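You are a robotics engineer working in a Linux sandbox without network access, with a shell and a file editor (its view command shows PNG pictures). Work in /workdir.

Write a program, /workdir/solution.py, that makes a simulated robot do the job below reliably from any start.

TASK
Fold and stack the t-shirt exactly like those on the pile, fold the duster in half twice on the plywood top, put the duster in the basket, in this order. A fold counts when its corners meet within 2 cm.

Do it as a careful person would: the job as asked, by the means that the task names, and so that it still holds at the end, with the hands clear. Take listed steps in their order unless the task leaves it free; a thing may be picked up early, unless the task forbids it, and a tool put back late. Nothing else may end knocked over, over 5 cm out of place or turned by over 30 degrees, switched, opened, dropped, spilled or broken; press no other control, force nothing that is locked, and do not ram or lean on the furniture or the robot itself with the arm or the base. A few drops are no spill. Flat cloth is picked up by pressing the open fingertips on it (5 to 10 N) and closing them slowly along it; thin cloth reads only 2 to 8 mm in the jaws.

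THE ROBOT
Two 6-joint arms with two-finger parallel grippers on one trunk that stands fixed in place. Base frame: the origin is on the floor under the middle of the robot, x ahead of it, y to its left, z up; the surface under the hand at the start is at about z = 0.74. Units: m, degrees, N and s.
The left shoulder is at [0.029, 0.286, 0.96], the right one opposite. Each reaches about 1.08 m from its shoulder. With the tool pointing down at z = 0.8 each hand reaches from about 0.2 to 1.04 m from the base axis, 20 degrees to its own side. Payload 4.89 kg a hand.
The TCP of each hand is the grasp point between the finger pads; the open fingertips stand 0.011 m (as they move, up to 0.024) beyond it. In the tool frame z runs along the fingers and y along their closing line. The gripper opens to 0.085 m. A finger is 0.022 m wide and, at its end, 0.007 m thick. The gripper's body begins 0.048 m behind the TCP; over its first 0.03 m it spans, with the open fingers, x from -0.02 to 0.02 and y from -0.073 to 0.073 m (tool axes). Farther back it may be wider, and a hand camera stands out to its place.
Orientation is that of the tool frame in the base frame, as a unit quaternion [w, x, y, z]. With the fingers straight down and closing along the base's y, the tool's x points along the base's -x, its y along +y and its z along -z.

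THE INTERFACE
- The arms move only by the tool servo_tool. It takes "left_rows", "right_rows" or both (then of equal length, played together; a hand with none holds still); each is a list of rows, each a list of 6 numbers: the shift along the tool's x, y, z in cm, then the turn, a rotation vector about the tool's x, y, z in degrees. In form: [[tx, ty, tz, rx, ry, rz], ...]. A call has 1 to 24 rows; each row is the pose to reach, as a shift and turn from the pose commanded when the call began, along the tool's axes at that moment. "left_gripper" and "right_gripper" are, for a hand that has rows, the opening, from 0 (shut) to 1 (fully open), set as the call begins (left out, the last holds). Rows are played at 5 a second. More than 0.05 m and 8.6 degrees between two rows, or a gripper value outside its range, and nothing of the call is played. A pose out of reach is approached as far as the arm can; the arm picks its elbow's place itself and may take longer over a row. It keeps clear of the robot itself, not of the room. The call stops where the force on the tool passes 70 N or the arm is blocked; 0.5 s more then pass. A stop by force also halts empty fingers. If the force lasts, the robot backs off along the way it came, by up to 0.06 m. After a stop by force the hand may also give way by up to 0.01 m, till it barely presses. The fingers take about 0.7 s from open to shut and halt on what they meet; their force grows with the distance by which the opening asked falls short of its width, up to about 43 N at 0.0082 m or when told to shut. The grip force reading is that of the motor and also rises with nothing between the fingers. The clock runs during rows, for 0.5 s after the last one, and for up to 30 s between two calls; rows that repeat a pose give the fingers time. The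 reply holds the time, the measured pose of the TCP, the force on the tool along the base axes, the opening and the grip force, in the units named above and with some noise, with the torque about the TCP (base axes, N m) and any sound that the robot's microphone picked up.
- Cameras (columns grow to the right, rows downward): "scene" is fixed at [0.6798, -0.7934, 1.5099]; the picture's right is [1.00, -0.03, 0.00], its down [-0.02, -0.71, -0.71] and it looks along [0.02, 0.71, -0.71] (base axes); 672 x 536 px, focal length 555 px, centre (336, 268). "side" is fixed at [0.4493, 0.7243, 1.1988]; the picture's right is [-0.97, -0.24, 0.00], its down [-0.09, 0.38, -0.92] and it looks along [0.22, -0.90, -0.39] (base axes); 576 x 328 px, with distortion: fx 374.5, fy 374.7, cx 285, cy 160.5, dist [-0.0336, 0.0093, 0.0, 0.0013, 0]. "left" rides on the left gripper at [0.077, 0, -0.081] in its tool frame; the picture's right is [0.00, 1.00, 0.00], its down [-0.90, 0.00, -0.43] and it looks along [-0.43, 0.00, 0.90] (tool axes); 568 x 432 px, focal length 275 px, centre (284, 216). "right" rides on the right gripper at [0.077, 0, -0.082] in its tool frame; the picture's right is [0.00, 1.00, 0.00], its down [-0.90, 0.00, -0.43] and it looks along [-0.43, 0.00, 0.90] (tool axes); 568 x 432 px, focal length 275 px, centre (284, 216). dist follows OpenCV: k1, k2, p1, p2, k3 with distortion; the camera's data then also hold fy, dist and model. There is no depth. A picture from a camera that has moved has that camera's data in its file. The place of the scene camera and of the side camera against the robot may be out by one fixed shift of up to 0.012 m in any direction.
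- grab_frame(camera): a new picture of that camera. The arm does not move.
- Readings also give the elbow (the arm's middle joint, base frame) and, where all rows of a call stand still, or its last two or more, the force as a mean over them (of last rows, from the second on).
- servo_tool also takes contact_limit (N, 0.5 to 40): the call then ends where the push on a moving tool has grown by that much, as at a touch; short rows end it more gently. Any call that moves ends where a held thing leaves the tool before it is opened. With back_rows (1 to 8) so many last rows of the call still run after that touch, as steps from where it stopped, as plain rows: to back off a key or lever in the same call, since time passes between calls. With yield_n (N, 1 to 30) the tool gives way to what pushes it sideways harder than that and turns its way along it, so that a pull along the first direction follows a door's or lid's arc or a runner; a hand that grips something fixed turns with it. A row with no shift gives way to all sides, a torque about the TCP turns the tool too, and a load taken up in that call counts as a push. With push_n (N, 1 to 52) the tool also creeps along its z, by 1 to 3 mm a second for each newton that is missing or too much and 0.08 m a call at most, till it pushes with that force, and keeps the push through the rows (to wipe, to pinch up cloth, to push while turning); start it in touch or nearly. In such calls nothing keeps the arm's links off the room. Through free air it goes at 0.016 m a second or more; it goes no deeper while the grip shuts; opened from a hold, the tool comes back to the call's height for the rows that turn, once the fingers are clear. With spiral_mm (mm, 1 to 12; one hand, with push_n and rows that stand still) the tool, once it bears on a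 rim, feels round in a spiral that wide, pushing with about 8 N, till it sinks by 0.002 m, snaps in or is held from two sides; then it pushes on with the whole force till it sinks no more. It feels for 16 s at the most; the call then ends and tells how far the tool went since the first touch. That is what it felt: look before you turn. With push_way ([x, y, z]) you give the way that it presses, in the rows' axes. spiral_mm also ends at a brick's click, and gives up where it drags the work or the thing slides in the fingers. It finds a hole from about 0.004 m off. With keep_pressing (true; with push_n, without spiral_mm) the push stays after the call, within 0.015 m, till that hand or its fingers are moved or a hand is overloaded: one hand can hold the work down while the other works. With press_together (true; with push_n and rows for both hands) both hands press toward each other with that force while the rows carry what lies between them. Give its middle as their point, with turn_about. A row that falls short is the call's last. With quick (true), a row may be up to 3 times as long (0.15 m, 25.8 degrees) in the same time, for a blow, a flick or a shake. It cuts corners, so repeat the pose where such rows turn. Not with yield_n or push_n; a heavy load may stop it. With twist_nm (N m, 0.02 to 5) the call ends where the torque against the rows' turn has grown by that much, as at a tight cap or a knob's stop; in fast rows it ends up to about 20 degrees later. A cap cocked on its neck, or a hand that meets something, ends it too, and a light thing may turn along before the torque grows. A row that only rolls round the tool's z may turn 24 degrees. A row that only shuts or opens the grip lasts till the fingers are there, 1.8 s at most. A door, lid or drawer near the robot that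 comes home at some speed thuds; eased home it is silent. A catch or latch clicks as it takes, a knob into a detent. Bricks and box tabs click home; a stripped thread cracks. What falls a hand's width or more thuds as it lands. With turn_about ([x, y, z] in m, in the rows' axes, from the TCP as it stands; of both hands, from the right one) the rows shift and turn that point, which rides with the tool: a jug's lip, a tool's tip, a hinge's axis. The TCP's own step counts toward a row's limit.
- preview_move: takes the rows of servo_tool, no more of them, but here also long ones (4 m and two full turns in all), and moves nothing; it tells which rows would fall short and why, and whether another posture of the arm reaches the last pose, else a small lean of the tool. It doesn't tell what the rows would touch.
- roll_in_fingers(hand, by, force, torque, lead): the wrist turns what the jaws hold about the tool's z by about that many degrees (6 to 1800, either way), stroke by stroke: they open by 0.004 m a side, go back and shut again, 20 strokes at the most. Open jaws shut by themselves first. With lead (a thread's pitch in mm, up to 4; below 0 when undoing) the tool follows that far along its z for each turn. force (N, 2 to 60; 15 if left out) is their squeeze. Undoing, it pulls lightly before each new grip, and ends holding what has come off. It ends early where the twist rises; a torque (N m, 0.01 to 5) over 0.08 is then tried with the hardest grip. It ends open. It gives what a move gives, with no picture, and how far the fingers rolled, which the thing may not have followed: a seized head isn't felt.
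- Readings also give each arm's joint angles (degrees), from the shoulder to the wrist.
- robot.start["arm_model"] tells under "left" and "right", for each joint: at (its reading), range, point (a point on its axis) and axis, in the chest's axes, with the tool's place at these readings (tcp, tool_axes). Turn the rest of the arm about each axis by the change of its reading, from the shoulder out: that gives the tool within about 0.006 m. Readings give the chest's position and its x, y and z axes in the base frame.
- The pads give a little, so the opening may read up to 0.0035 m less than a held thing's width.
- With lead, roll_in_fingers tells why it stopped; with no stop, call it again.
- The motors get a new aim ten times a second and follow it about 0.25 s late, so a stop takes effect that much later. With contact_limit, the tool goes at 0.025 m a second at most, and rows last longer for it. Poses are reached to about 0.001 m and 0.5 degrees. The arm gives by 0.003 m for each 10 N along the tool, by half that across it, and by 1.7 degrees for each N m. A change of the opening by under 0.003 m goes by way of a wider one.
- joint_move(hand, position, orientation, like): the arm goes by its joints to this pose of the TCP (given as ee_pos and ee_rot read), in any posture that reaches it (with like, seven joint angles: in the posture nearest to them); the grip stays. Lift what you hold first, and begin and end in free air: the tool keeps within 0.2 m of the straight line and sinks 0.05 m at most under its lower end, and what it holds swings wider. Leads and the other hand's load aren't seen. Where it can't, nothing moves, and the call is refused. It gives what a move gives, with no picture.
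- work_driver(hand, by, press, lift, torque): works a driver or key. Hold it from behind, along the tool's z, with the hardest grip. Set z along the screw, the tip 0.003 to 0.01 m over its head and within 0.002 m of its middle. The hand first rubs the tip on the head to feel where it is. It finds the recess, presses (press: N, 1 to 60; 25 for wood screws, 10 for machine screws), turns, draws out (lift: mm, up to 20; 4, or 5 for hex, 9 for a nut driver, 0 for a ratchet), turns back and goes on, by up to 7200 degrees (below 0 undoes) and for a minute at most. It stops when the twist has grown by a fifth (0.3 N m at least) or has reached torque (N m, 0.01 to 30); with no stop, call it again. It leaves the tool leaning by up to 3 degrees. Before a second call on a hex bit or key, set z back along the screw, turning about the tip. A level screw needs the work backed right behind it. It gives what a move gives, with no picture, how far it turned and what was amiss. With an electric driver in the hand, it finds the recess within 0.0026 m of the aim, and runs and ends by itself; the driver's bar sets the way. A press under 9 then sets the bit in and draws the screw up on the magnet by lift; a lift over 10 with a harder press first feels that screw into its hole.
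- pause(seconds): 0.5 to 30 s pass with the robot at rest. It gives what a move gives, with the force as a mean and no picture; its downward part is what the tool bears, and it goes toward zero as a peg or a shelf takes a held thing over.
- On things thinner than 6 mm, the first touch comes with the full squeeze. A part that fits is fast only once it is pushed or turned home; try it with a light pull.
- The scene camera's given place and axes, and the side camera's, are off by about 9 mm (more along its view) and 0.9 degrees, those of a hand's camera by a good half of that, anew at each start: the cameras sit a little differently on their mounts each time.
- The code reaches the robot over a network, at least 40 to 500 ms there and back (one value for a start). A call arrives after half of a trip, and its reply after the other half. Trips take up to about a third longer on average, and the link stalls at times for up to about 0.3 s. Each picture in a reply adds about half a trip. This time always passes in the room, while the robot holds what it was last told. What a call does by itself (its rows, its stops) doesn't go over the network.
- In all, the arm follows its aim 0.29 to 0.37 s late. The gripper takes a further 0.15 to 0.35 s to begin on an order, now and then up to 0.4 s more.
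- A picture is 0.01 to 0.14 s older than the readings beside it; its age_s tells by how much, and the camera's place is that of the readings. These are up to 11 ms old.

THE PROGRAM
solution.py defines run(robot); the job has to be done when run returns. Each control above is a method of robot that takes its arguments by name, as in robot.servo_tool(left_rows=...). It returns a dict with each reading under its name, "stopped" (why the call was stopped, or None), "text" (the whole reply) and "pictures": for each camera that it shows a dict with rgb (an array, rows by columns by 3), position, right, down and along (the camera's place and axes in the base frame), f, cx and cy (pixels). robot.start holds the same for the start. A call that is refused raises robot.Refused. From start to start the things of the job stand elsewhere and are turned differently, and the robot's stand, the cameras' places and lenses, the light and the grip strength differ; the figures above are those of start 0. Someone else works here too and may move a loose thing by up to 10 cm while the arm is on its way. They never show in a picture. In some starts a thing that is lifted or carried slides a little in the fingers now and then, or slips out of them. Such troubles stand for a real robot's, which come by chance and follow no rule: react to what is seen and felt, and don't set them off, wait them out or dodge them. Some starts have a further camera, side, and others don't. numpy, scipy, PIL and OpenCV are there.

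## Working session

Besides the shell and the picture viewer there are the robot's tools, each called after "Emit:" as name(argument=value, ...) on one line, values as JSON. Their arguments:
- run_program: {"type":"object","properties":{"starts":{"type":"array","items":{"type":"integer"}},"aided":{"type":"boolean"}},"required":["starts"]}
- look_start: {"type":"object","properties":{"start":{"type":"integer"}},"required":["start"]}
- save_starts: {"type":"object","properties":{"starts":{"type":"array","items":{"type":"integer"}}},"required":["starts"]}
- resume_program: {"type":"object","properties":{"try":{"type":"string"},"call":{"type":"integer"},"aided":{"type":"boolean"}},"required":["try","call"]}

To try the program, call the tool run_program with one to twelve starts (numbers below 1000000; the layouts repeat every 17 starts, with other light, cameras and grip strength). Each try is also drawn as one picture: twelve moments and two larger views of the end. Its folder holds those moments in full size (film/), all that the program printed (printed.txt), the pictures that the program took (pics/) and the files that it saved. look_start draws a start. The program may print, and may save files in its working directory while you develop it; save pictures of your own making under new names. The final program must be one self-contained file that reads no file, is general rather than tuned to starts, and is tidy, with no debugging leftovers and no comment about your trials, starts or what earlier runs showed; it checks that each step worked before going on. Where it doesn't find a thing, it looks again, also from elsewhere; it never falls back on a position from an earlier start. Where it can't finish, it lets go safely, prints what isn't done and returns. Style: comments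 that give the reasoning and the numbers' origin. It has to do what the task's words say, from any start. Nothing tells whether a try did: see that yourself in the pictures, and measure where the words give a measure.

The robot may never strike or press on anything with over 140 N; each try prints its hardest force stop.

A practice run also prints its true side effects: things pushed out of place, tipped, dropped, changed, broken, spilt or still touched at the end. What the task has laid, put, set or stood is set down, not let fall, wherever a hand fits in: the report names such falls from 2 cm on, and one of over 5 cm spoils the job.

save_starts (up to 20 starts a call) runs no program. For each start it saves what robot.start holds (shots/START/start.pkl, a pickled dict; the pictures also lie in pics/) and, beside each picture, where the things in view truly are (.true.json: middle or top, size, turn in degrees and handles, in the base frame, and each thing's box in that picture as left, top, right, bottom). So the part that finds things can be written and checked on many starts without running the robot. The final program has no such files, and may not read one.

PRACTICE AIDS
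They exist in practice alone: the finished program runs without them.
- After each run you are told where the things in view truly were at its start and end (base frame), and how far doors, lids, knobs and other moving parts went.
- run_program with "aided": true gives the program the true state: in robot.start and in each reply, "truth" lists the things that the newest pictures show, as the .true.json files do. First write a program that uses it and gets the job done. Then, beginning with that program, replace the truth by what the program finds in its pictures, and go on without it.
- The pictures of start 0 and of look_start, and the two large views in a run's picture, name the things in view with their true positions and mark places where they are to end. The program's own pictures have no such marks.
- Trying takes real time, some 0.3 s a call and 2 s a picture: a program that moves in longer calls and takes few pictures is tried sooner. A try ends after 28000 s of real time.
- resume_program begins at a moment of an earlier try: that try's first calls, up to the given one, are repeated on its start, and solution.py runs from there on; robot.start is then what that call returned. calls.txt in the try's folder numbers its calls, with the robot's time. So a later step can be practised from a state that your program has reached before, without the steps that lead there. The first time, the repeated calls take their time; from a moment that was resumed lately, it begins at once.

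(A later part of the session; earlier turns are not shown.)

```bash
cd /workdir && cat src/f_job.py
```

```text
# --------------------------------------------------------------------------------------- the steps

class Hold:
    """How the two hands hold a crease that runs along v of a frame; the jaws close along u.

    They pinch at half to either side of the origin and then draw apart by spread each, so that the
    crease doesn't sag. With vee each leans toward the other, which keeps the wrists apart. The
    turns are their yaws against u: at (-90, 90) both cameras are on the outside.
    """

    def __init__(self, half, spread=0.0, vee=(0, 0), turns=(-90, 90)):
        self.half, self.spread, self.vee, self.turns = half, spread, vee, turns

    def at(self, frame, u=0.0, height=0.0, tilt=0.0):
        """Both hands' poses. With tilt the fingers lean toward +u."""
        half = self.half + self.spread * (height > 0)
        return {hand: pose(frame.point(u, side * half), height, frame.angle + turn,
                           tilt * frame.u - side * inward * frame.v)
                for hand, side, inward, turn in zip(HANDS, (1, -1), self.vee, self.turns)}


# How to pinch: the jaws' first opening, the least that the left and the right then read, and the
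# most. A layer is doubled in the jaws and reads about 0.0035 (shirt) or 0.0028 (duster). Too
# little is a miss, or the top layer alone. Too much is a wad, which squeezes out when lifted.
Grip = namedtuple("Grip", "width least most force", defaults=[7])
SHIRT_LAYER = Grip(0.04, (0.0015, 0.0015), 0.0065)
SHIRT_ANY = Grip(0.04, (0.0015, 0.0015), 0.012)
SHIRT_AND_FLAP = Grip(0.065, (0.0055, 0.0055), 0.014)
DUSTER_LAYER = Grip(0.045, (0.0018, 0.0018), 0.0065)
DUSTER_HALVES = Grip(0.05, (0.0045, 0.0028), 0.0095)    # at the right hand the crease joins them
FIRST_CREASE = Grip(0.046, (0.0018, 0.0018), 0.0065, force=5)
SECOND_CREASE = Grip(0.046, (0.003, 0.003), 0.0095, force=5)
EDGE_TILT, EDGE_GAP = 15, 0.007

TILT = 25    # fingers that point along the laid cloth leave its crease lying, not standing
# The strip is held this far from its middle. That takes a side flap along, near enough to its
# centre of weight for it to hang straight, and leaves room for both wrists.
STRIP_GRIP = 0.072
# Where the duster's first crease goes: clear of the pile, and askew so that both arms reach the
# second crease from its two ends.
DUSTER_PLACE = Frame((0.565, -0.355), 60)
# How far the folded duster's rim may stray from a rectangle of the right size. Its wavy edges
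# account for up to 0.01; a corner that is 0.02 out of place makes it about 0.016.
NEAT, PASSABLE = 0.012, 0.016


class Job:
    def __init__(self, robot):
        self.arms = Arms(robot)
        self.eye = Eye(robot, self.arms)
        self.taken_from = None    # the poses in which the cloth was last pinched
        self.pile = self.basket = self.packet = None

    def carry(self, hold, *stations, **pace):
        """Take both hands through the stations, each given as to Hold.at."""
        self.arms.go(*(hold.at(*station) for station in stations), **pace)

    def pick_up(self, seen, hold, place, lift, grip, floor=0.0):
        """Pinch the cloth at one station and take it through those of the lift."""
        arms, spots = self.arms, hold.at(*place)
        arms.go(*({hand: at_height(spot, height) for hand, spot in spots.items()}
                  for height in (0.17, 0.09)), opening=WIDEST, rest=2)
        if self.eye.has_moved(seen):
            raise Interrupted("the cloth has been moved")
        self.taken_from, loose = spots, spots
        for _ in range(3):
            arms.pinch(loose, grip.width, floor, grip.force)
            loose = {hand: spots[hand] for hand, least in zip(HANDS, grip.least)
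                     if not least < arms.opening(hand) < grip.most}
            if not loose:
                # Pressed tips slide by a millimetre or two. Made up for afterwards, that would
                # stretch the duster with 4 N, and the inner layers would creep out of the jaws.
                hold.half = arms.span() / 2
                try:
                    return self.carry(hold, *lift, step=0.035)
                except Interrupted:
                    # Cloth that slips early falls back where it was and can be pinched again.
                    loose = {hand: spots[hand] for hand in spots if hand not in arms.holding}
                    if not loose or arms.at["right"][2] > floor + 0.1:
                        raise
                    arms.go({hand: at_height(spot, floor + 0.01) for hand, spot in spots.items()})
            arms.let_go(grip.width, list(loose), rise=0.025)
        raise Interrupted("the fingers get no hold of the cloth")

    def put_back(self):
        """Lay what the hands still hold where it was taken from, and leave them open and high."""
        arms = self.arms
        heights = [arms.at[hand][2] for hand in HANDS]
        if arms.holding and min(heights) > 0.02:
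            arms.holding.clear()
            arms.go(*({hand: at_height(spot, level) for hand, spot in self.taken_from.items()}
                      for level in (max(heights), 0.018)), step=0.03)
        arms.let_go(0.04, rise=max(0.0, 0.15 - min(arms.at[hand][2] for hand in HANDS)))

    def step(self, name, seen, find, act, find_result):
        """Act on the thing seen and give the result found. While that isn't there and the thing is
        found as it was before, try again."""
        for _ in range(4):
            if seen is None:
                break
            try:
                act(seen)
                result = find_result()
                if result:
                    return result
                print(f"{name}: it doesn't lie as it should")
            except Interrupted as trouble:
                print(f"{name}: {trouble}")
                self.put_back()
            seen = find()
        raise Unfinished(f"couldn't {name}")

    # ----- the shirt

    def find_pile(self, height=PILE_TOP / 2, slack=0.025):    # it is widest half way up
        return self.eye.find(FOLDED_SHIRT, self.eye.orange, height, range(-45, 46, 3), OVER_PILE,
                             slack)

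    def find_shirt(self, shape, angles):
        return self.eye.find(shape, self.eye.orange, 0.003, angles, OVER_TABLE, slack=0.02,
                             beside=self.pile)

    def fold_and_stack_shirt(self):
        self.eye.calibrate()
        self.pile = self.find_pile()
        if not self.pile:
            raise Unfinished("the pile isn't to be seen")
        find_flat = partial(self.find_shirt, FLAT_SHIRT, range(-180, 180, 5))
        shirt = find_flat()
        if not shirt:
            raise Unfinished("no flat t-shirt is to be seen")
        # The shirt lies across in front of the robot; its collar points left or right.
        collar_left = shirt.frame.u[1] > 0
        angles = np.arange(-45, 46, 3) + (90 if collar_left else -90)
        near_folded = (FOLDED_SIDE, OPEN_SIDE) if collar_left else (OPEN_SIDE, FOLDED_SIDE)
        find_half = partial(self.find_shirt, shirt_shape(*near_folded), angles)
        find_strip = partial(self.find_shirt, STRIP, angles)
        shirt = self.step("fold the shirt's near side", shirt, find_flat, self.fold_near_side,
                          find_half)
        self.step("fold the shirt's far side", shirt, find_half, self.fold_far_side, find_strip)
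        self.pile = self.find_pile() or self.pile
        shirt = find_strip()
        if shirt and self.beyond_left_hand(shirt) > 0.03:
            shirt = self.step("draw the shirt within reach", shirt, find_strip, self.draw_nearer,
                              find_strip)
        self.pile = self.step("stack the shirt", shirt, find_strip, self.stack, self.find_stack)

    @staticmethod
    def across(shirt):
        """The shirt's frame, turned so that u runs across it away from the robot."""
        return shirt.frame.shifted(0, turn=-90 * np.sign(shirt.frame.u[1]))

    def fold_side(self, shirt, crease, lift, lay):
        # 0.31 to either side is 0.025 inside the hem and the shoulder. The cameras are inside.
        # The knit is stretchy: a spread of 0.01 tautens it with 2 N.
        hold = Hold(0.31, 0.01, turns=(90, -90))
        self.pick_up(shirt, hold, (crease,), lift, SHIRT_LAYER)
        self.carry(hold, *lay, step=0.03)
        self.arms.let_go(0.03)

    def fold_near_side(self, shirt):
        """The side with its sleeve is 0.25 long and must hang clear before it is laid under. The
        same move brings the shirt toward the robot, so that the left hand reaches the far crease,
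        and close up to the pile. With the collar to the left it is turned a little toward the
        way that it will lie on the pile."""
        start = self.across(shirt)
        turn = np.clip((-5 if shirt.frame.u[1] > 0 else -2) - start.angle, -10, 10)
        middle = (0.465, self.pile.outline[:, 1].min() - 0.37)
        start, end = start.shifted(-SIDE), Frame(middle, start.angle + turn).shifted(-SIDE)
        self.fold_side(shirt, start,
                       [(start, 0.005, 0.04), (start.toward(end, 0.3), 0.1, 0.2),
                        (start.toward(end, 0.7), 0.23, 0.31), (end, 0.3, 0.27)],
                       [(end, 0.145, 0.125, TILT / 2), (end, 0.015, 0.012, TILT)])

    def fold_far_side(self, shirt):
        """The crease goes round the first one on an arc, so the folded side stays where it is."""
        crease = self.across(shirt).shifted(SIDE)
        self.fold_side(shirt, crease,
                       [(crease, -0.008, 0.04), (crease, -0.06, 0.13), (crease, -0.15, 0.21),
                        (crease, -0.25, 0.245)],
                       [(crease, -0.12, 0.105, -TILT / 2), (crease, -0.012, 0.014, -TILT)])

    def beyond_left_hand(self, shirt):
        """How far the left hand's place on the last crease is past the 0.89 it reaches upright."""
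        place = shirt.frame.point(0, STRIP_GRIP)
        return np.linalg.norm(place - self.arms.bases["left"][:2]) - 0.89

    @staticmethod
    def strip_hold(shirt, half):
        """With the collar to the left, the right wrist can't turn its camera to the outside. That
        hand then leans to make room for it."""
        if shirt.frame.u[1] > 0:
            return Hold(half, 0.002, vee=(2, 18), turns=(-90, -90))
        return Hold(half, 0.002, vee=(5, 5))

    def draw_nearer(self, shirt):
        """Draw the strip along by its left end, high enough for that end to come onto the pile."""
        way = np.sign(shirt.frame.u[1])
        end = shirt.frame.shifted(way * 0.3)
        pull = way * (self.beyond_left_hand(shirt) / 0.85 + 0.01)    # 0.85 of it is toward the arm
        self.pick_up(shirt, self.strip_hold(shirt, 0.105), (end,),
                     [(end, 0.15 * pull, 0.04), (end, 0.6 * pull, 0.07),
                      (end, pull, PILE_TOP + 0.015)], SHIRT_ANY)
        self.arms.let_go(0.04)

    def stack(self, shirt):
        """Lift the strip by its middle till both halves hang (0.365), and lay it on the pile from
        the collar's end to the crease's. The last 0.03 of the cloth is in the jaws."""
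        strip, pile = shirt.frame, self.pile.frame
        hold, way = self.strip_hold(shirt, STRIP_GRIP), np.sign(strip.u[1])
        self.pick_up(shirt, hold, (strip,),
                     [(strip, 0, 0.03), (strip, way * 0.04, 0.2), (strip, way * 0.11, 0.41)],
                     SHIRT_AND_FLAP)
        halfway = Frame(pile.point(0.33, -0.19), (strip.angle + pile.angle) / 2)
        self.carry(hold, (halfway, 0, 0.43), (pile, 0.385, 0.41), step=0.035)
        self.carry(hold, (pile, 0.376, PILE_TOP + 0.32), (pile, 0.126, PILE_TOP + 0.085, 8),
                   (pile, 0.031, PILE_TOP + 0.022, 15), step=0.03)
        self.arms.let_go(0.035)

    def find_stack(self):
        """The pile, if the shirt on it hasn't changed its outline."""
        stack = self.find_pile(PILE_TOP + 0.015, slack=0.035)
        if stack and np.abs(stack.outline - self.pile.outline).max() < 0.035:
            return stack
        return None

    # ----- the duster
    # Once it is folded, the u of its frame points away from the last crease.

    def fold_duster(self):
        find_flat = partial(self.eye.find_duster, 0, OVER_BASKET, PASSABLE)
        flat = find_flat()
        if not flat:
            raise Unfinished("no flat duster is to be seen")
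        length, width = flat.size
        find_half = partial(self.find_fold, DUSTER_PLACE, (length / 2, width), self.lay_half_again)
        half = self.step("fold the duster once", flat, find_flat, self.fold_once, find_half)
        place = DUSTER_PLACE.shifted(length / 4, turn=-90).shifted(-0.085)
        self.find_packet = partial(self.find_fold, place, (width / 2, length / 2),
                                   self.lay_packet_again)
        self.packet = self.step("fold the duster again", half, find_half,
                                partial(self.fold_again, place), self.find_packet)

    def find_fold(self, crease, size, lay_again, yaw=DUSTER_PLACE.angle):
        """The duster, folded to that size and laid from about that crease on.

        Layers that hang from their crease fall into line by themselves. So a fold that is untidy
        is taken up and laid again.
        """
        middle = crease.point(size[0] / 2)
        viewpoints = [(middle, 0.3, yaw), (middle, 0.45, yaw), (middle, 0.55, 0)]
        find = partial(self.eye.find_duster, crease.angle, viewpoints, 0.05, size)
        duster = find()
        for limit in (NEAT, PASSABLE):
            if duster and duster.misfit > limit:
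                try:
                    lay_again(crease, duster)
                except Interrupted as trouble:
                    print(f"tidy the duster: {trouble}")
                    self.put_back()
                duster = find()
        return duster if duster and duster.misfit < PASSABLE else None

    @staticmethod
    def middle_line(duster, turn=0):
        """The frame of the line that halves the duster, and half that line's length. The edges are
        wavy, so the line's ends are taken from the rim."""
        frame = duster.frame.shifted(0, turn=turn)
        rim = frame.local(duster.edges)
        ends = rim[np.abs(rim[:, 0]) < 0.012, 1]
        return frame.shifted(0, (ends.max() + ends.min()) / 2), np.ptp(ends) / 2

    @staticmethod
    def wide_hold(half):
        return Hold(half - 0.025, turns=(-90, -90))

    @staticmethod
    def narrow_hold(half):
        return Hold(half - 0.02, -0.0005, vee=(14, 14))

    def lay(self, hold, crease, hanging):
        """Lay down what hangs so that it ends at that crease, with the rest toward +u.

        It is given a second to stop swinging. The hands then travel 1.4 times what they sink,
        which draws every layer taut from the crease, and so their corners together.
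        """
        self.carry(hold, (crease, 1.6 * hanging, hanging + 0.02), step=0.03, rest=5)
        self.carry(hold, (crease, 1.35 * hanging, 0.9 * hanging, TILT / 2),
                   (crease, 0.35 * hanging, 0.28 * hanging, TILT), (crease, 0, 0.013, TILT),
                   step=0.02)
        self.arms.let_go(0.028)

    def fold_once(self, duster):
        """Lift the duster out by its middle line and lay it on the plywood, one half under."""
        line, half = self.middle_line(duster)
        hold, hanging = self.wide_hold(half), duster.size[0] / 2
        clear = hanging + RIM + 0.05
        self.pick_up(duster, hold, (line,), [(line, 0, 0.04), (line, -0.03, clear)], DUSTER_LAYER,
                     floor=BASKET_FLOOR)
        self.carry(hold, (line.toward(DUSTER_PLACE.shifted(1.6 * hanging), 0.8), 0, clear),
                   step=0.035)
        self.lay(hold, DUSTER_PLACE, hanging)

    def fold_again(self, crease, duster):
        line, half = self.middle_line(duster, turn=-90)
        hold, hanging = self.narrow_hold(half), duster.size[1] / 2
        self.pick_up(duster, hold, (line,), [(line, 0.005, 0.04), (line, 0.04, 0.83 * hanging)],
                     DUSTER_HALVES, floor=0.002)
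        self.lay(hold, crease, hanging)

    def take_by_crease(self, duster, hold, grip, floor=0.0):
        """One finger comes down beside the crease and the other above the cloth. The hand leans
        so that the first is the lower: it gets under the crease, and that rides up it into the
        jaws with all its layers. A pinch from on top would take the upper layers alone."""
        rim = duster.frame.local(duster.edges)
        left, right = (duster.frame.point(rim[np.abs(rim[:, 1] - v) < 0.012, 0].min(), v)
                       for v in (hold.half, -hold.half))
        crease = Frame((left + right) / 2, heading(left - right) - 90)
        self.pick_up(duster, hold, (crease, grip.width / 2 - EDGE_GAP, 0, EDGE_TILT),
                     [(crease, 0.025, 0.05, 10), (crease, 0.09, duster.size[0])], grip,
                     floor + 0.002)
        return crease

    def lay_half_again(self, crease, duster):
        hold = self.wide_hold(duster.size[1] / 2)
        self.take_by_crease(duster, hold, FIRST_CREASE)
        self.lay(hold, crease, duster.size[0])

    def lay_packet_again(self, crease, duster):
        hold = self.narrow_hold(duster.size[1] / 2)
        self.take_by_crease(duster, hold, SECOND_CREASE)
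        self.lay(hold, crease, duster.size[0])

    def put_duster_away(self):
        self.step("put the duster in the basket", self.packet, self.find_packet,
                  self.carry_to_basket, self.find_in_basket)

    def crease_in_basket(self):
        """A little past the middle, so that the leaning hands stay clear of the near rim."""
        return self.basket.frame.shifted(0.015 - self.packet.size[0] / 2)

    def carry_to_basket(self, duster):
        # Its far sides may be against the wall, which is as pale: half its outline must do.
        self.basket = self.eye.find(BASKET, self.eye.pale, RIM, range(-45, 46, 3), OVER_BASKET,
                                    slack=0.015, share=0.45)
        if not self.basket:
            raise Unfinished("the basket isn't to be seen")
        hold, hanging = self.narrow_hold(duster.size[1] / 2), duster.size[0]
        crease, clear = self.take_by_crease(duster, hold, SECOND_CREASE), hanging + RIM + 0.05
        self.carry(hold, (crease, 0.12, clear), (self.crease_in_basket(), 0.085, clear, 15),
                   step=0.035, rest=2)
        if self.eye.has_gone(self.basket):
            self.carry(hold, (crease, 0.15, clear), step=0.035)
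            self.lay(hold, crease, hanging)
            raise Interrupted("the basket has been moved")
        self.lay_in_basket(hold, hanging)

    def lay_in_basket(self, hold, hanging):
        """As on the plywood, but with the shorter run and the smaller tilt that there is room for."""
        crease = self.crease_in_basket()
        self.carry(hold, (crease, 0.15, hanging + 0.03, 20), step=0.03, rest=4)
        self.carry(hold, (crease, 0.135, 0.85 * hanging, 20), (crease, 0.035, 0.04, 20),
                   (crease, 0.003, 0.018, 15), step=0.02)
        self.arms.let_go(0.028, rise=0.15)

    def lay_in_basket_again(self, _, duster):
        hold = self.narrow_hold(duster.size[1] / 2)
        self.take_by_crease(duster, hold, SECOND_CREASE, BASKET_FLOOR)
        self.lay_in_basket(hold, duster.size[0])

    def find_in_basket(self):
        duster = self.find_fold(self.crease_in_basket(), self.packet.size,
                                self.lay_in_basket_again, yaw=180)
        return duster if duster and self.basket.covers(duster.edges, -0.01).all() else None


def run(robot):
    job = Job(robot)
    tasks = [("fold and stack the t-shirt", job.fold_and_stack_shirt),
             ("fold the duster twice", job.fold_duster),
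             ("put the duster in the basket", job.put_duster_away)]
    try:
        while tasks:
            tasks[0][1]()
            print("Done:", tasks.pop(0)[0])
    except (Unfinished, Interrupted, robot.Refused) as reason:
        print(f"Stopped: {reason}. Not done:", "; ".join(name for name, _ in tasks))
        with suppress(Interrupted, robot.Refused):
            job.put_back()
```

```bash
cd /workdir && cat src/a_head.py src/b_arms.py
```

```text
"""Fold the t-shirt like those on the pile and stack it, fold the duster twice, put it in the basket.

Every fold is made the same way: both hands pinch the cloth on the line where the crease is to be,
lift that line until the part to be folded hangs, and lay the cloth down again with that part
underneath. The fingers thus only ever hold creases, and the corners fall together by themselves.
The shirt lies print up and those on the pile are folded to the back, so it is never turned over.

Units are metres, degrees and newtons, in the robot's base frame. Heights are above the table.
"""
from collections import namedtuple
from contextlib import suppress
from functools import partial

import cv2
import numpy as np
from scipy.optimize import least_squares
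from scipy.spatial import cKDTree
from scipy.spatial.transform import Rotation

HANDS = ("left", "right")
TABLE = 0.74    # z of the plywood top; each pinch feels for the cloth, so "about" is enough
PLYWOOD = np.array([(0.24, 1.02), (-1.1, 0.27)])    # x and y of its part within the arms' reach


class Unfinished(Exception):
    """The job can't be taken further; the message says why."""


def unit(angle):
    return np.array([np.cos(np.radians(angle)), np.sin(np.radians(angle))])


def heading(vector):
    return np.degrees(np.arctan2(vector[1], vector[0]))


def wrap(angle, period=360):
    return (angle + period / 2) % period - period / 2


def on_plywood(points):
    return np.all((points > PLYWOOD[:, 0]) & (points < PLYWOOD[:, 1]), axis=-1)


class Frame:
    """Axes on the table: u runs from the origin in the direction of angle, v to its left."""

    def __init__(self, origin, angle):
        self.origin, self.angle = np.array(origin, float), angle
        self.u, self.v = unit(angle), unit(angle + 90)

    def point(self, u, v=0.0):
        return self.origin + u * self.u + v * self.v

    def shifted(self, u, v=0.0, turn=0.0):
        return Frame(self.point(u, v), self.angle + turn)

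    def toward(self, other, share):
        return Frame(self.origin + share * (other.origin - self.origin),
                     self.angle + share * (other.angle - self.angle))

    def local(self, points):
        return (np.asarray(points) - self.origin) @ np.array([self.u, self.v]).T

    def world(self, points):
        return self.origin + np.asarray(points) @ np.array([self.u, self.v])



# -------------------------------------------------------------------------------------------- arms
# A pose is an array of six: x, y and height of the shut fingertips, the yaw, and how far the
# fingers lean toward +x and +y. At yaw 0 the jaws close along y and the camera is on the -x side.

TIP = 0.024       # the shut fingertips stand this far beyond the TCP
WIDEST = 0.085    # the jaws' full opening
EMPTY = 0.0012    # empty jaws read up to 0.0003, one thickness of cloth 0.0015
DOWN = Rotation.from_quat([0, 1, 0, 0])


class Interrupted(Exception):
    """A move ended early: the cloth left the fingers, or an arm met something or fell short."""


def pose(point, height, yaw=0.0, lean=(0.0, 0.0)):
    return np.array([point[0], point[1], height, yaw, lean[0], lean[1]], float)


def at_height(spot, height):
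    return pose(spot, height, spot[3], spot[4:])


def leaning(lean):
    return Rotation.from_rotvec([lean[1], -lean[0], 0], degrees=True)


def tool_at(spot):
    """The TCP's position and rotation for a pose."""
    turn = leaning(spot[4:]) * Rotation.from_euler("z", spot[3], degrees=True) * DOWN
    return spot[:3] + [0, 0, TABLE] - turn.apply([0, 0, TIP]), turn


class Arms:
    """Moves the hands through poses.

    The robot counts rows from the pose last commanded, and a loaded arm stands off that pose. So
    the commanded pose is kept here, and set to the readings only when the hand rests in free air.
    """

    def __init__(self, robot):
        self.robot, self.reply = robot, robot.start
        self.bases = {hand: np.add(robot.start["chest position"],
                                   robot.start["arm_model"][hand]["point"][0]) for hand in HANDS}
        self.at = {hand: self.measured(hand, 0.0) for hand in HANDS}
        self.holding = set()

    def opening(self, hand):
        return self.reply[hand + "_opening"]

    def force(self, hand):
        return np.array(self.reply.get(hand + "_mean force", self.reply[hand + "_ft_force"]))

    def measured(self, hand, near_yaw):
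        turn = Rotation.from_quat(np.roll(self.reply[hand + "_ee_rot"], -1))
        fingers = turn.apply([0, 0, 1])
        lean = np.degrees(np.arccos(np.clip(-fingers[2], -1, 1))) * unit(heading(fingers))
        yaw = heading((leaning(lean).inv() * turn * DOWN.inv()).apply([1, 0, 0]))
        tip = self.reply[hand + "_ee_pos"] + TIP * fingers
        return pose(tip, tip[2] - TABLE, near_yaw + wrap(yaw - near_yaw), lean)

    def span(self):
        """How far apart the two hands' fingertips are."""
        return np.linalg.norm(self.measured("left", 0)[:2] - self.measured("right", 0)[:2])

    def reaches(self, hand, spot):
        """Whether the arm gets to the pose with its elbow still a little bent.

        The lengths are those of robot.start["arm_model"]: 0.242 from the TCP to the wrist, which is
        0.134 beside the arm's plane and 0.1 from the forearm's end. Upper arm and forearm span
        0.817 when straight.
        """
        place, turn = tool_at(spot)
        fingers = turn.apply([0, 0, 1])
        wrist = place - 0.242 * fingers - self.bases[hand]
        aside = np.degrees(np.arcsin(min(1, 0.134 / np.linalg.norm(wrist[:2]))))
        plane = heading(wrist) + (aside if hand == "left" else -aside)
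        link = np.cross(fingers, [*unit(plane + 90), 0])
        end = wrist - 0.1 * link / np.linalg.norm(link)
        return np.hypot(end[:2] @ unit(plane), end[2]) < 0.795

    def outward(self, hand, point):
        return unit(heading(point[:2] - self.bases[hand][:2]))

    def within_reach(self, hand, spot):
        """The pose, with the fingers leaning outward as far as the arm needs to get there.

        If that helps, they lean only across their closing line, so that both tips land alike.
        """
        way, outward = unit(spot[3]), self.outward(hand, spot)
        way = np.sign(way @ outward) * way if abs(way @ outward) > 0.4 else outward
        for extra in range(40):
            leant = spot + np.r_[np.zeros(4), extra * way]
            if self.reaches(hand, leant):
                break
        return leant

    def call(self, paths, opening=None, **options):
        """One call of servo_tool, with a list of poses for each hand that moves."""
        for hand, path in paths.items():
            place, turn = tool_at(self.at[hand])
            options[hand + "_rows"] = [
                [*(100 * turn.inv().apply(to - place)).tolist(),
                 *(turn.inv() * to_turn).as_rotvec(degrees=True).tolist()]
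                for to, to_turn in map(tool_at, path)]
            if opening is not None:
                options[hand + "_gripper"] = opening / WIDEST
        self.reply = self.robot.servo_tool(**options)
        self.at.update({hand: path[-1] for hand, path in paths.items()})

    def go(self, *stations, step=0.04, opening=None, rest=0):
        """Move through the stations, each a pose by hand; step is the way covered in one row."""
        stations = [{hand: self.within_reach(hand, spot) for hand, spot in station.items()}
                    for station in stations]
        ways = {hand: np.array([self.at[hand]] + [station[hand] for station in stations])
                for hand in stations[0]}
        legs = np.zeros(len(stations))
        for way in ways.values():    # a row may have 0.05 m and 8.6 degrees
            shifts = np.diff([tool_at(spot)[0] for spot in way], axis=0)
            legs = np.max([legs, np.linalg.norm(shifts, axis=1) / step,
                           np.linalg.norm(np.diff(way[:, 3:], axis=0), axis=1) / 7.5], axis=0)
        marks = np.r_[0, np.cumsum(legs + 1e-6)]
        shares = np.r_[0.5, np.ones(int(marks[-1])), 0.5]    # half rows start and stop it gently
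        times = np.r_[np.cumsum(shares) / shares.sum(), np.ones(rest)] * marks[-1]
        for part in np.array_split(times, -(-len(times) // 24)):
            self.call({hand: np.column_stack([np.interp(part, marks, column) for column in way.T])
                       for hand, way in ways.items()}, opening)
            self.check(ways)

    def check(self, hands):
        """Raise Interrupted unless these hands have arrived and still hold their cloth."""
        now = {hand: self.measured(hand, self.at[hand][3]) for hand in hands}
        short = any(np.linalg.norm(now[hand][:3] - self.at[hand][:3]) > 0.015 for hand in hands)
        lost = sorted(hand for hand in self.holding if self.opening(hand) < EMPTY)
        if short or self.reply["stopped"]:
            self.at.update(now)
        if lost:
            self.holding -= set(lost)
            raise Interrupted(f"the cloth slipped out of the {' and '.join(lost)} hand")
        if short:
            raise Interrupted(self.reply["stopped"] or "an arm fell short of its aim")

    def pinch(self, spots, width, floor, force):
        """Press the open fingertips on the cloth and shut them along it."""
        spots = {hand: self.within_reach(hand, spot) for hand, spot in spots.items()}
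        # A leaning finger, 0.022 wide, touches down earlier by its corner.
        near = {hand: at_height(spot, floor + 0.01 + 0.011 * unit(np.hypot(*spot[4:]))[1])
                for hand, spot in spots.items()}
        self.go({hand: at_height(spot, np.clip(self.at[hand][2], spot[2] + 0.02, spot[2] + 0.1))
                 for hand, spot in near.items()}, near, opening=width, rest=2)
        for hand in spots:
            if np.linalg.norm(self.force(hand)) < 2.5:
                self.at[hand] = np.r_[self.measured(hand, 0)[:3], self.at[hand][3:]]
        touch = {hand: at_height(spot, spot[2] - 0.007) for hand, spot in near.items()}
        # The fingers take no cloth along unless they press with 5 N before they begin to shut.
        for rows in (4, 2, 2, 3):
            self.call({hand: [spot] * rows for hand, spot in touch.items()}, push_n=force)
            if all(self.force(hand)[2] > 0.72 * force for hand in spots):
                break
        for opening in (width / 2, 0.0):
            self.call({hand: [spot] * 2 for hand, spot in touch.items()}, opening, push_n=force)
        # The push has moved the commanded pose along the fingers; the arm gives 0.003 m per 10 N.
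        for hand, spot in touch.items():
            fingers = tool_at(spot)[1].apply([0, 0, 1])
            depth = (self.measured(hand, 0)[:3] - spot[:3] - 0.0003 * self.force(hand)) @ fingers
            self.at[hand] = spot + np.r_[depth * fingers, 0, 0, 0]
        self.holding |= set(spots)

    def let_go(self, width, hands=HANDS, rise=0.12):
        """Open just enough to free the crease, which wider jaws would push about, and rise."""
        self.holding -= set(hands)
        self.go({hand: self.at[hand] for hand in hands}, opening=width, rest=1)
        self.go({hand: at_height(self.at[hand], self.at[hand][2] + rise) for hand in hands},
                step=0.035)
```

```bash
cd /workdir && cat src/c_view.py src/d_find.py src/e_eye.py
```

```text
# ---------------------------------------------------------------------------------------- pictures

RED, GREEN, BLUE = range(3)


class View:
    """A hand camera's picture, with the error of the camera's mount taken out.

    The mount's error is a shift (m) and a turn (radians) along the camera's own axes.
    """

    def __init__(self, picture, mount=np.zeros(6)):
        self.picture = picture
        self.rgb = cv2.GaussianBlur(np.asarray(picture["rgb"], np.float32), (0, 0), 0.7)
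        # In glare the red of shirt and plywood runs into the top of the scale. Their green and
        # blue then tell what it would be: the rule is fitted to well-lit pictures of both.
        red, green, blue = np.moveaxis(self.rgb, -1, 0)
        guess = 0.78 * green * (green / (blue + 1)) ** 1.85
        self.rgb[..., RED] = np.where(red > 248, np.maximum(red, guess), red)
        axes = np.array([picture["right"], picture["down"], picture["along"]])
        self.place = np.array(picture["position"]) + mount[:3] @ axes
        self.axes = Rotation.from_rotvec(mount[3:]).as_matrix() @ axes
        self.focal = picture["f"]
        self.centre = np.array([picture["cx"], picture["cy"]]) - 0.5    # to pixel indices

    def pixels(self, points, height):
        points = np.asarray(points, float)
        rays = (points - self.place[:2]) @ self.axes[:, :2].T
        rays += (TABLE + height - self.place[2]) * self.axes[:, 2]
        return self.centre + self.focal * rays[..., :2] / np.maximum(rays[..., 2:], 1e-3)

    def ground(self, pixels, height):
        slopes = (np.asarray(pixels, float) - self.centre) / self.focal
        rays = slopes @ self.axes[:2] + self.axes[2]
        drop = np.minimum(rays[..., 2:], -1e-3)
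        return self.place[:2] + rays[..., :2] * (TABLE + height - self.place[2]) / drop

    def shows(self, pixels):
        """Which pixels are in the picture and clear of the hand's own open fingers.

        The fingertips come up to a slope of 0.14 below the axis and leave a gap of 0.3 to either
        side; the palm begins at 0.63. Each figure is cut by 0.06 for the mount's play.
        """
        x, y = np.moveaxis((pixels - self.centre) / self.focal, -1, 0)
        inside = np.all(np.abs(pixels - self.centre) < self.centre - 3, axis=-1)
        return inside & ((y < 0.08) | (np.abs(x) < 0.24) & (y < 0.57))

    def tint(self, channel, against):
        """How far one colour channel outweighs another, from -1 to 1, whatever the brightness."""
        one, other = self.rgb[..., channel], self.rgb[..., against]
        return (one - other) / (one + other + 8)

    def on_table(self, image, points, height):
        """The image's values at these points, and which of the points the view shows."""
        pixels = self.pixels(points, height)
        return sample(image.astype(np.float32), pixels), self.shows(pixels)


def sample(image, pixels):
    columns, rows = np.moveaxis(np.atleast_2d(pixels).astype(np.float32), -1, 0)
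    return cv2.remap(image, np.atleast_2d(columns), np.atleast_2d(rows), cv2.INTER_LINEAR,
                     borderMode=cv2.BORDER_REPLICATE).reshape(pixels.shape[:-1] + image.shape[2:])


def grid(xs, ys, step):
    return np.stack(np.meshgrid(np.arange(*xs, step), np.arange(*ys, step), indexing="ij"), -1)


def find_mount(pictures, area):
    """The mount's error that makes pictures of one flat area, taken from several poses, agree.

    The cameras sit some 5 mm and 0.5 degrees off. A crease that is 5 mm off parts the corners by
    10 mm, half of what is allowed, so the error is worth measuring.
    """
    points = grid(*area, 0.003)
    mount = np.zeros(6)
    play = np.r_[[0.005] * 3, [np.radians(0.5)] * 3]
    for blur in (0.009, 0.003):    # first wide enough to bridge the error, then sharp
        views = [View(picture, mount) for picture in pictures]
        details = []
        for view in views:
            sigma = blur * view.focal / (view.place[2] - TABLE)
            layers = np.dstack([np.log(view.rgb[..., GREEN] + 8), 4 * view.tint(RED, GREEN)])
            details.append(cv2.GaussianBlur(layers, (0, 0), sigma)
                           - cv2.GaussianBlur(layers, (0, 0), 2 * sigma))
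        margin = np.ones((int(3 * blur / 0.003) * 2 + 1,) * 2, np.uint8)
        seen = np.array([cv2.erode(view.shows(view.pixels(points, 0.002)).astype(np.uint8), margin)
                         for view in views], bool)
        strength = np.max([np.abs(sample(detail, view.pixels(points, 0.002))).sum(-1) * mask
                           for view, detail, mask in zip(views, details, seen)], axis=0)
        strength[seen.sum(0) < 2] = 0
        chosen = np.argsort(strength, axis=None)[-6000:]    # the edges, the print and the knots
        spots, weights = points.reshape(-1, 2)[chosen], seen.reshape(len(views), -1, 1)[:, chosen]

        def disagreement(trial):
            values = np.array([sample(detail, View(picture, trial * play).pixels(spots, 0.002))
                               for picture, detail in zip(pictures, details)])
            mean = (values * weights).sum(0) / np.maximum(weights.sum(0), 1)
            return np.r_[((values - mean) * weights).ravel() / 0.01, trial]

        def slopes(trial):    # remap rounds to 1/32 pixel, so the differences need long steps
            return np.array([(disagreement(trial + step) - disagreement(trial - step)) / 0.2
                             for step in 0.1 * np.eye(6)]).T

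        mount = play * least_squares(disagreement, mount / play, slopes, loss="soft_l1",
                                     max_nfev=12, xtol=1e-3).x
    return mount



# ------------------------------------------------------------------------------------------ shapes
# All measured in the pictures. A shirt's frame has u from the hem toward the collar, and its
# origin in the middle of the crease that halves it.

PILE_SIDE = 0.143    # the shirts on the pile are twice this wide
SIDE = 0.131         # the side creases; they open out by 0.015 toward the ends while the shirt hangs
CREASE = 0.335       # from the hem; this brings the hem's corners under the ends of the shoulders
PILE_TOP = 0.04      # two folded shirts
RIM = 0.055          # the basket's height
BASKET_FLOOR = 0.004
NECK = [(0.688, 0.09), (0.70, 0.08), (0.686, 0.04), (0.681, 0.0)]
OPEN_SIDE = [(0, 0.248), (0.415, 0.249), (0.399, 0.297), (0.532, 0.381), (0.645, 0.211)] + NECK
FOLDED_SIDE = [(0, SIDE), (0.673, SIDE)] + NECK
PILED_SIDE = [(CREASE, PILE_SIDE), (0.669, PILE_SIDE)] + NECK


def shirt_shape(left, right):
    return np.vstack([left, np.multiply(right, [1, -1])[-2::-1]]) - [CREASE, 0]


def rectangle(length, width):
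    return np.array([(-1, -1), (1, -1), (1, 1), (-1, 1)]) * [length / 2, width / 2]


FLAT_SHIRT = shirt_shape(OPEN_SIDE, OPEN_SIDE)
STRIP = shirt_shape(FOLDED_SIDE, FOLDED_SIDE)
FOLDED_SHIRT = shirt_shape(PILED_SIDE, PILED_SIDE)
BASKET = rectangle(0.29, 0.33)


def rims_of(view, mask, height):
    """The rims of the mask's patches, largest first, as points on the plane at that height.

    Each comes with whether the view shows all of it. Patches under 400 pixels are noise.
    """
    fine = cv2.resize(mask.astype(np.float32), None, fx=2, fy=2).round().astype(np.uint8)
    rims = cv2.findContours(fine, cv2.RETR_EXTERNAL, cv2.CHAIN_APPROX_NONE)[0]
    rims = [rim[::2, 0] / 2 - 0.25 for rim in sorted(rims, key=cv2.contourArea, reverse=True)
            if cv2.contourArea(rim) > 4 * 400]
    return [(view.ground(rim[view.shows(rim)], height), view.shows(rim).all()) for rim in rims]


def distance_to(polygon, points):
    """How far each point is from the polygon's rim."""
    spans = np.roll(polygon, -1, axis=0) - polygon
    offsets = points[..., None, :] - polygon
    share = np.clip((offsets * spans).sum(-1) / np.maximum((spans ** 2).sum(-1), 1e-9), 0, 1)
    return np.linalg.norm(offsets - share[..., None] * spans, axis=-1).min(-1)


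def along(polygon, step=0.005):
    return np.vstack([np.linspace(start, end, int(np.linalg.norm(end - start) / step) + 1, False)
                      for start, end in zip(polygon, np.roll(polygon, -1, axis=0))])


def search(view, mask, shape, height, angles):
    """The frame, to 1 cm, in which the shape is most filled by the mask and least bordered by it."""
    step = 0.01
    cells = int(np.linalg.norm(shape, axis=1).max() / step) + 5
    points = grid(*np.add(PLYWOOD, [-cells * step, cells * step]), step)
    values, shown = view.on_table(mask, points, height)
    votes = (2 * values - 1) * (shown & on_plywood(points))
    best = -np.inf
    for angle in angles:
        stamp = np.zeros((2 * cells + 1,) * 2, np.float32)
        corners = Frame((0, 0), angle).world(shape)[:, ::-1] / step + cells
        cv2.fillPoly(stamp, [np.round(16 * corners).astype(np.int32)], 1, shift=4)
        stamp = 2 * stamp - cv2.dilate(stamp, np.ones((7, 7), np.uint8))
        scores = cv2.matchTemplate(votes, stamp, cv2.TM_CCORR)
        if scores.max() > best:
            best = scores.max()
            row, column = np.unravel_index(scores.argmax(), scores.shape)
            frame = Frame(points[row + cells, column + cells], angle)
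    return frame


def refine(frame, shape, edges):
    """Shift and turn the frame till the shape lies on the edge points near it."""
    for band in (0.04, 0.02):
        near = edges[distance_to(shape, frame.local(edges)) < band]
        if len(near) < 20:
            break

        def misses(trial):    # the angle is scaled to move the rim about as much as the shifts do
            return distance_to(shape, Frame(trial[:2], 100 * trial[2]).local(near))

        fit = least_squares(misses, np.r_[frame.origin, frame.angle / 100], loss="cauchy",
                            f_scale=band / 4).x
        frame = Frame(fit[:2], 100 * fit[2])
    return frame


def corner_frame(rim, angle):
    """A four-cornered cloth's frame, with u near the given angle, and its corners in that frame.

    Folded along v, a cloth that is a little skew misses by its length times the error in the one
    pair of edges and by its width times that in the other. So each pair counts by its square.
    """
    angle += wrap(cv2.minAreaRect(rim.astype(np.float32))[2] - angle, 90)
    corners = rim[np.argmax(Frame((0, 0), angle).local(rim) @ rectangle(2, 2).T, axis=0)]
    spans = rectangle(1, 1).T @ corners
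    errors = wrap(np.array([heading(spans[0]), heading(spans[1]) - 90]) - angle)
    frame = Frame(corners.mean(0), angle + np.average(errors, weights=(spans ** 2).sum(1)))
    return frame, frame.local(corners)


# ----------------------------------------------------------------------------------------- looking
# All measuring is done with the right hand's camera, whose error can be found by moving it.
# A viewpoint is the point on the table that it looks at, its distance and the hand's yaw.

PARKED = pose((0.42, 0.33), 0.33)    # the left hand waits beside the table, out of the picture
OVER_TABLE = [((0.58, -0.45), 0.6, 0), ((0.58, -0.45), 0.6, 90), ((0.5, -0.3), 0.62, -90)]
OVER_PILE = [((0.44, 0.06), 0.55, 90), ((0.5, -0.02), 0.6, 0), ((0.5, 0.0), 0.6, 180)]
OVER_BASKET = [((0.82, 0.07), 0.5, 180), ((0.78, 0.0), 0.6, 90), ((0.76, -0.02), 0.6, 0)]


class Sighting:
    """A thing as one view shows it: its frame, its shape in that frame, and its rim's points."""

    def __init__(self, view, colour, height, frame, shape, edges):
        self.view, self.colour, self.height = view, colour, height
        self.frame, self.shape, self.edges = frame, shape, edges
        self.outline, self.size = frame.world(shape), np.ptp(shape, axis=0)

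    @property
    def misfit(self):
        return distance_to(self.outline, self.edges).max()

    def covers(self, points, margin):
        outline = self.outline.astype(np.float32)
        depths = [cv2.pointPolygonTest(outline, point, True)
                  for point in points.reshape(-1, 2).tolist()]
        return np.reshape(depths, points.shape[:-1]) > -margin


class Eye:
    """Finds the things with the right hand's camera."""

    def __init__(self, robot, arms):
        self.robot, self.arms = robot, arms
        self.mount = self.orange_level = self.pale_level = None

    def picture(self):
        return self.robot.grab_frame(camera="right")["pictures"]["right"]

    def picture_from(self, point, distance, yaw):
        """The camera sits 0.077 beside the fingers and 0.105 behind their tips. The middle of what
        they leave free of its picture is 10 degrees off their line. That ray is aimed at the point,
        from as nearly above as the arm reaches."""
        cos, sin = unit(10)
        tips_to_point = [0.077 - distance * sin, 0, distance * cos - 0.105]
        for extra in range(30):
            spot = pose(point, 0, yaw, extra * self.arms.outward("right", point) - 10 * unit(yaw))
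            spot[:3] -= tool_at(spot)[1].apply(tips_to_point)
            if self.arms.reaches("right", spot):
                break
        self.arms.go({"left": PARKED, "right": spot}, opening=WIDEST, step=0.045, rest=2)
        return self.picture()

    def calibrate(self):
        """Measure how the camera sits on the hand and how it sees the colours."""
        point, far, _ = OVER_TABLE[0]
        area = ((0.27, 1.0), (-1.05, -0.2))    # clear of the pile and the basket, which stand up
        for _ in range(3):
            pictures = [self.picture_from(point, *stance) for stance in
                        ((far, 0), (0.33, -90), (0.42, 0), (0.33, 90), (0.56, 90), (far, 0))]
            first, last = View(pictures[0]), View(pictures[-1])
            self.learn_colours(last, area)
            if not self.differ(first, last, self.orange, 0, grid(*area, 0.004)):
                self.mount = find_mount(pictures[1:], area)
                return
        raise Unfinished("the things on the table don't keep still")

    def learn_colours(self, view, area):
        points = grid(*area, 0.005)
        redness, shown = view.on_table(view.tint(RED, GREEN), points, 0)
        level = 0.15    # plywood has 0.05 to 0.11, orange cloth 0.17 to 0.31
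        for _ in range(3):
            wood, cloth = shown & (redness < level), shown & (redness >= level)
            if min(wood.sum(), cloth.sum()) > 500:
                level = 0.6 * np.median(redness[wood]) + 0.4 * np.median(redness[cloth])
        self.orange_level = level
        # The white basket is bluer than plywood by about 0.17.
        self.pale_level = np.median(view.on_table(view.tint(BLUE, RED), points, 0)[0][wood]) + 0.07

    def orange(self, view):
        return view.tint(RED, GREEN) > self.orange_level

    def pale(self, view):
        return view.tint(BLUE, RED) > self.pale_level

    @staticmethod
    def blue(view):
        return view.tint(BLUE, RED) > 0.18    # the duster has about 0.38, white 0

    @staticmethod
    def lit(view):
        brightness = view.rgb.max(-1)    # the other hand, which may be in the way, is black
        return brightness > 0.55 * np.median(brightness)

    @staticmethod
    def is_wide(patch):
        """Whether these points of a 0.004 grid make up a band wider than 0.012."""
        return cv2.erode(patch.astype(np.uint8), np.ones((4, 4), np.uint8)).sum() > 25

    def differ(self, before, now, colour, height, points, among=True):
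        """Whether the colour has come or gone."""
        was, shown_before = before.on_table(colour(before), points, height)
        has, shown_now = now.on_table(colour(now), points, height)
        clear = now.on_table(self.lit(now), points, height)[0] > 0.5
        return self.is_wide((np.abs(was - has) > 0.5) & shown_before & shown_now & clear & among)

    def glance(self):
        """The view from where the camera is, and a grid on the table under it."""
        view = View(self.picture(), self.mount)
        return view, grid(*np.add.outer(view.place[:2], [-0.3, 0.3]), 0.004)

    def has_moved(self, cloth):
        """Whether the cloth lies elsewhere now, as far as the camera sees from where it is."""
        now, points = self.glance()
        return self.differ(cloth.view, now, cloth.colour, cloth.height, points,
                           cloth.covers(points, 0.035))

    def has_gone(self, basket):
        """Whether plywood shows where the basket stood. What the hands carry may hide some of it."""
        now, points = self.glance()
        bare, shown = now.on_table(self.lit(now) & ~self.pale(now), points, basket.height)
        return self.is_wide((bare > 0.5) & shown & basket.covers(points, -0.01))

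    def views(self, viewpoints):
        return (View(self.picture_from(*viewpoint), self.mount) for viewpoint in viewpoints)

    def find(self, shape, colour, height, angles, viewpoints, slack, share=0.9, beside=None):
        """The thing of that shape, or None. That share of its outline, as far as it is in view and
        not on the thing beside it, must have an edge within the slack."""
        for view in self.views(viewpoints):
            mask = colour(view)
            edges = np.vstack([rim for rim, _ in rims_of(view, mask, height)] + [np.zeros((0, 2))])
            if beside:
                edges = edges[~beside.covers(edges, 0.02)]
            if len(edges) < 100:
                continue
            frame = refine(search(view, mask, shape, height, angles), shape, edges)
            outline = frame.world(along(shape))
            usable = view.shows(view.pixels(outline, height))
            if beside:
                usable &= ~beside.covers(outline, 0.025)
            gaps = cKDTree(edges).query(outline[usable])[0]
            if usable.mean() > 0.55 and np.mean(gaps < slack) > share:
                return Sighting(view, colour, height, frame, shape, edges)
        return None

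    def find_duster(self, angle, viewpoints, slack, size=None):
        """The duster, with u near the given angle, if it lies as a rectangle of that size."""
        height = 0.007    # in the basket, or folded on the plywood
        for view in self.views(viewpoints):
            rims = [rim for rim, whole in rims_of(view, self.blue(view), height)
                    if whole and on_plywood(rim.mean(0))]
            if rims:
                frame, corners = corner_frame(rims[0], angle)
                shape = rectangle(*(2 * np.abs(corners).mean(0) if size is None else size))
                duster = Sighting(view, self.blue, height, frame, shape, rims[0])
                if duster.misfit < slack:
                    return duster
        return None
```

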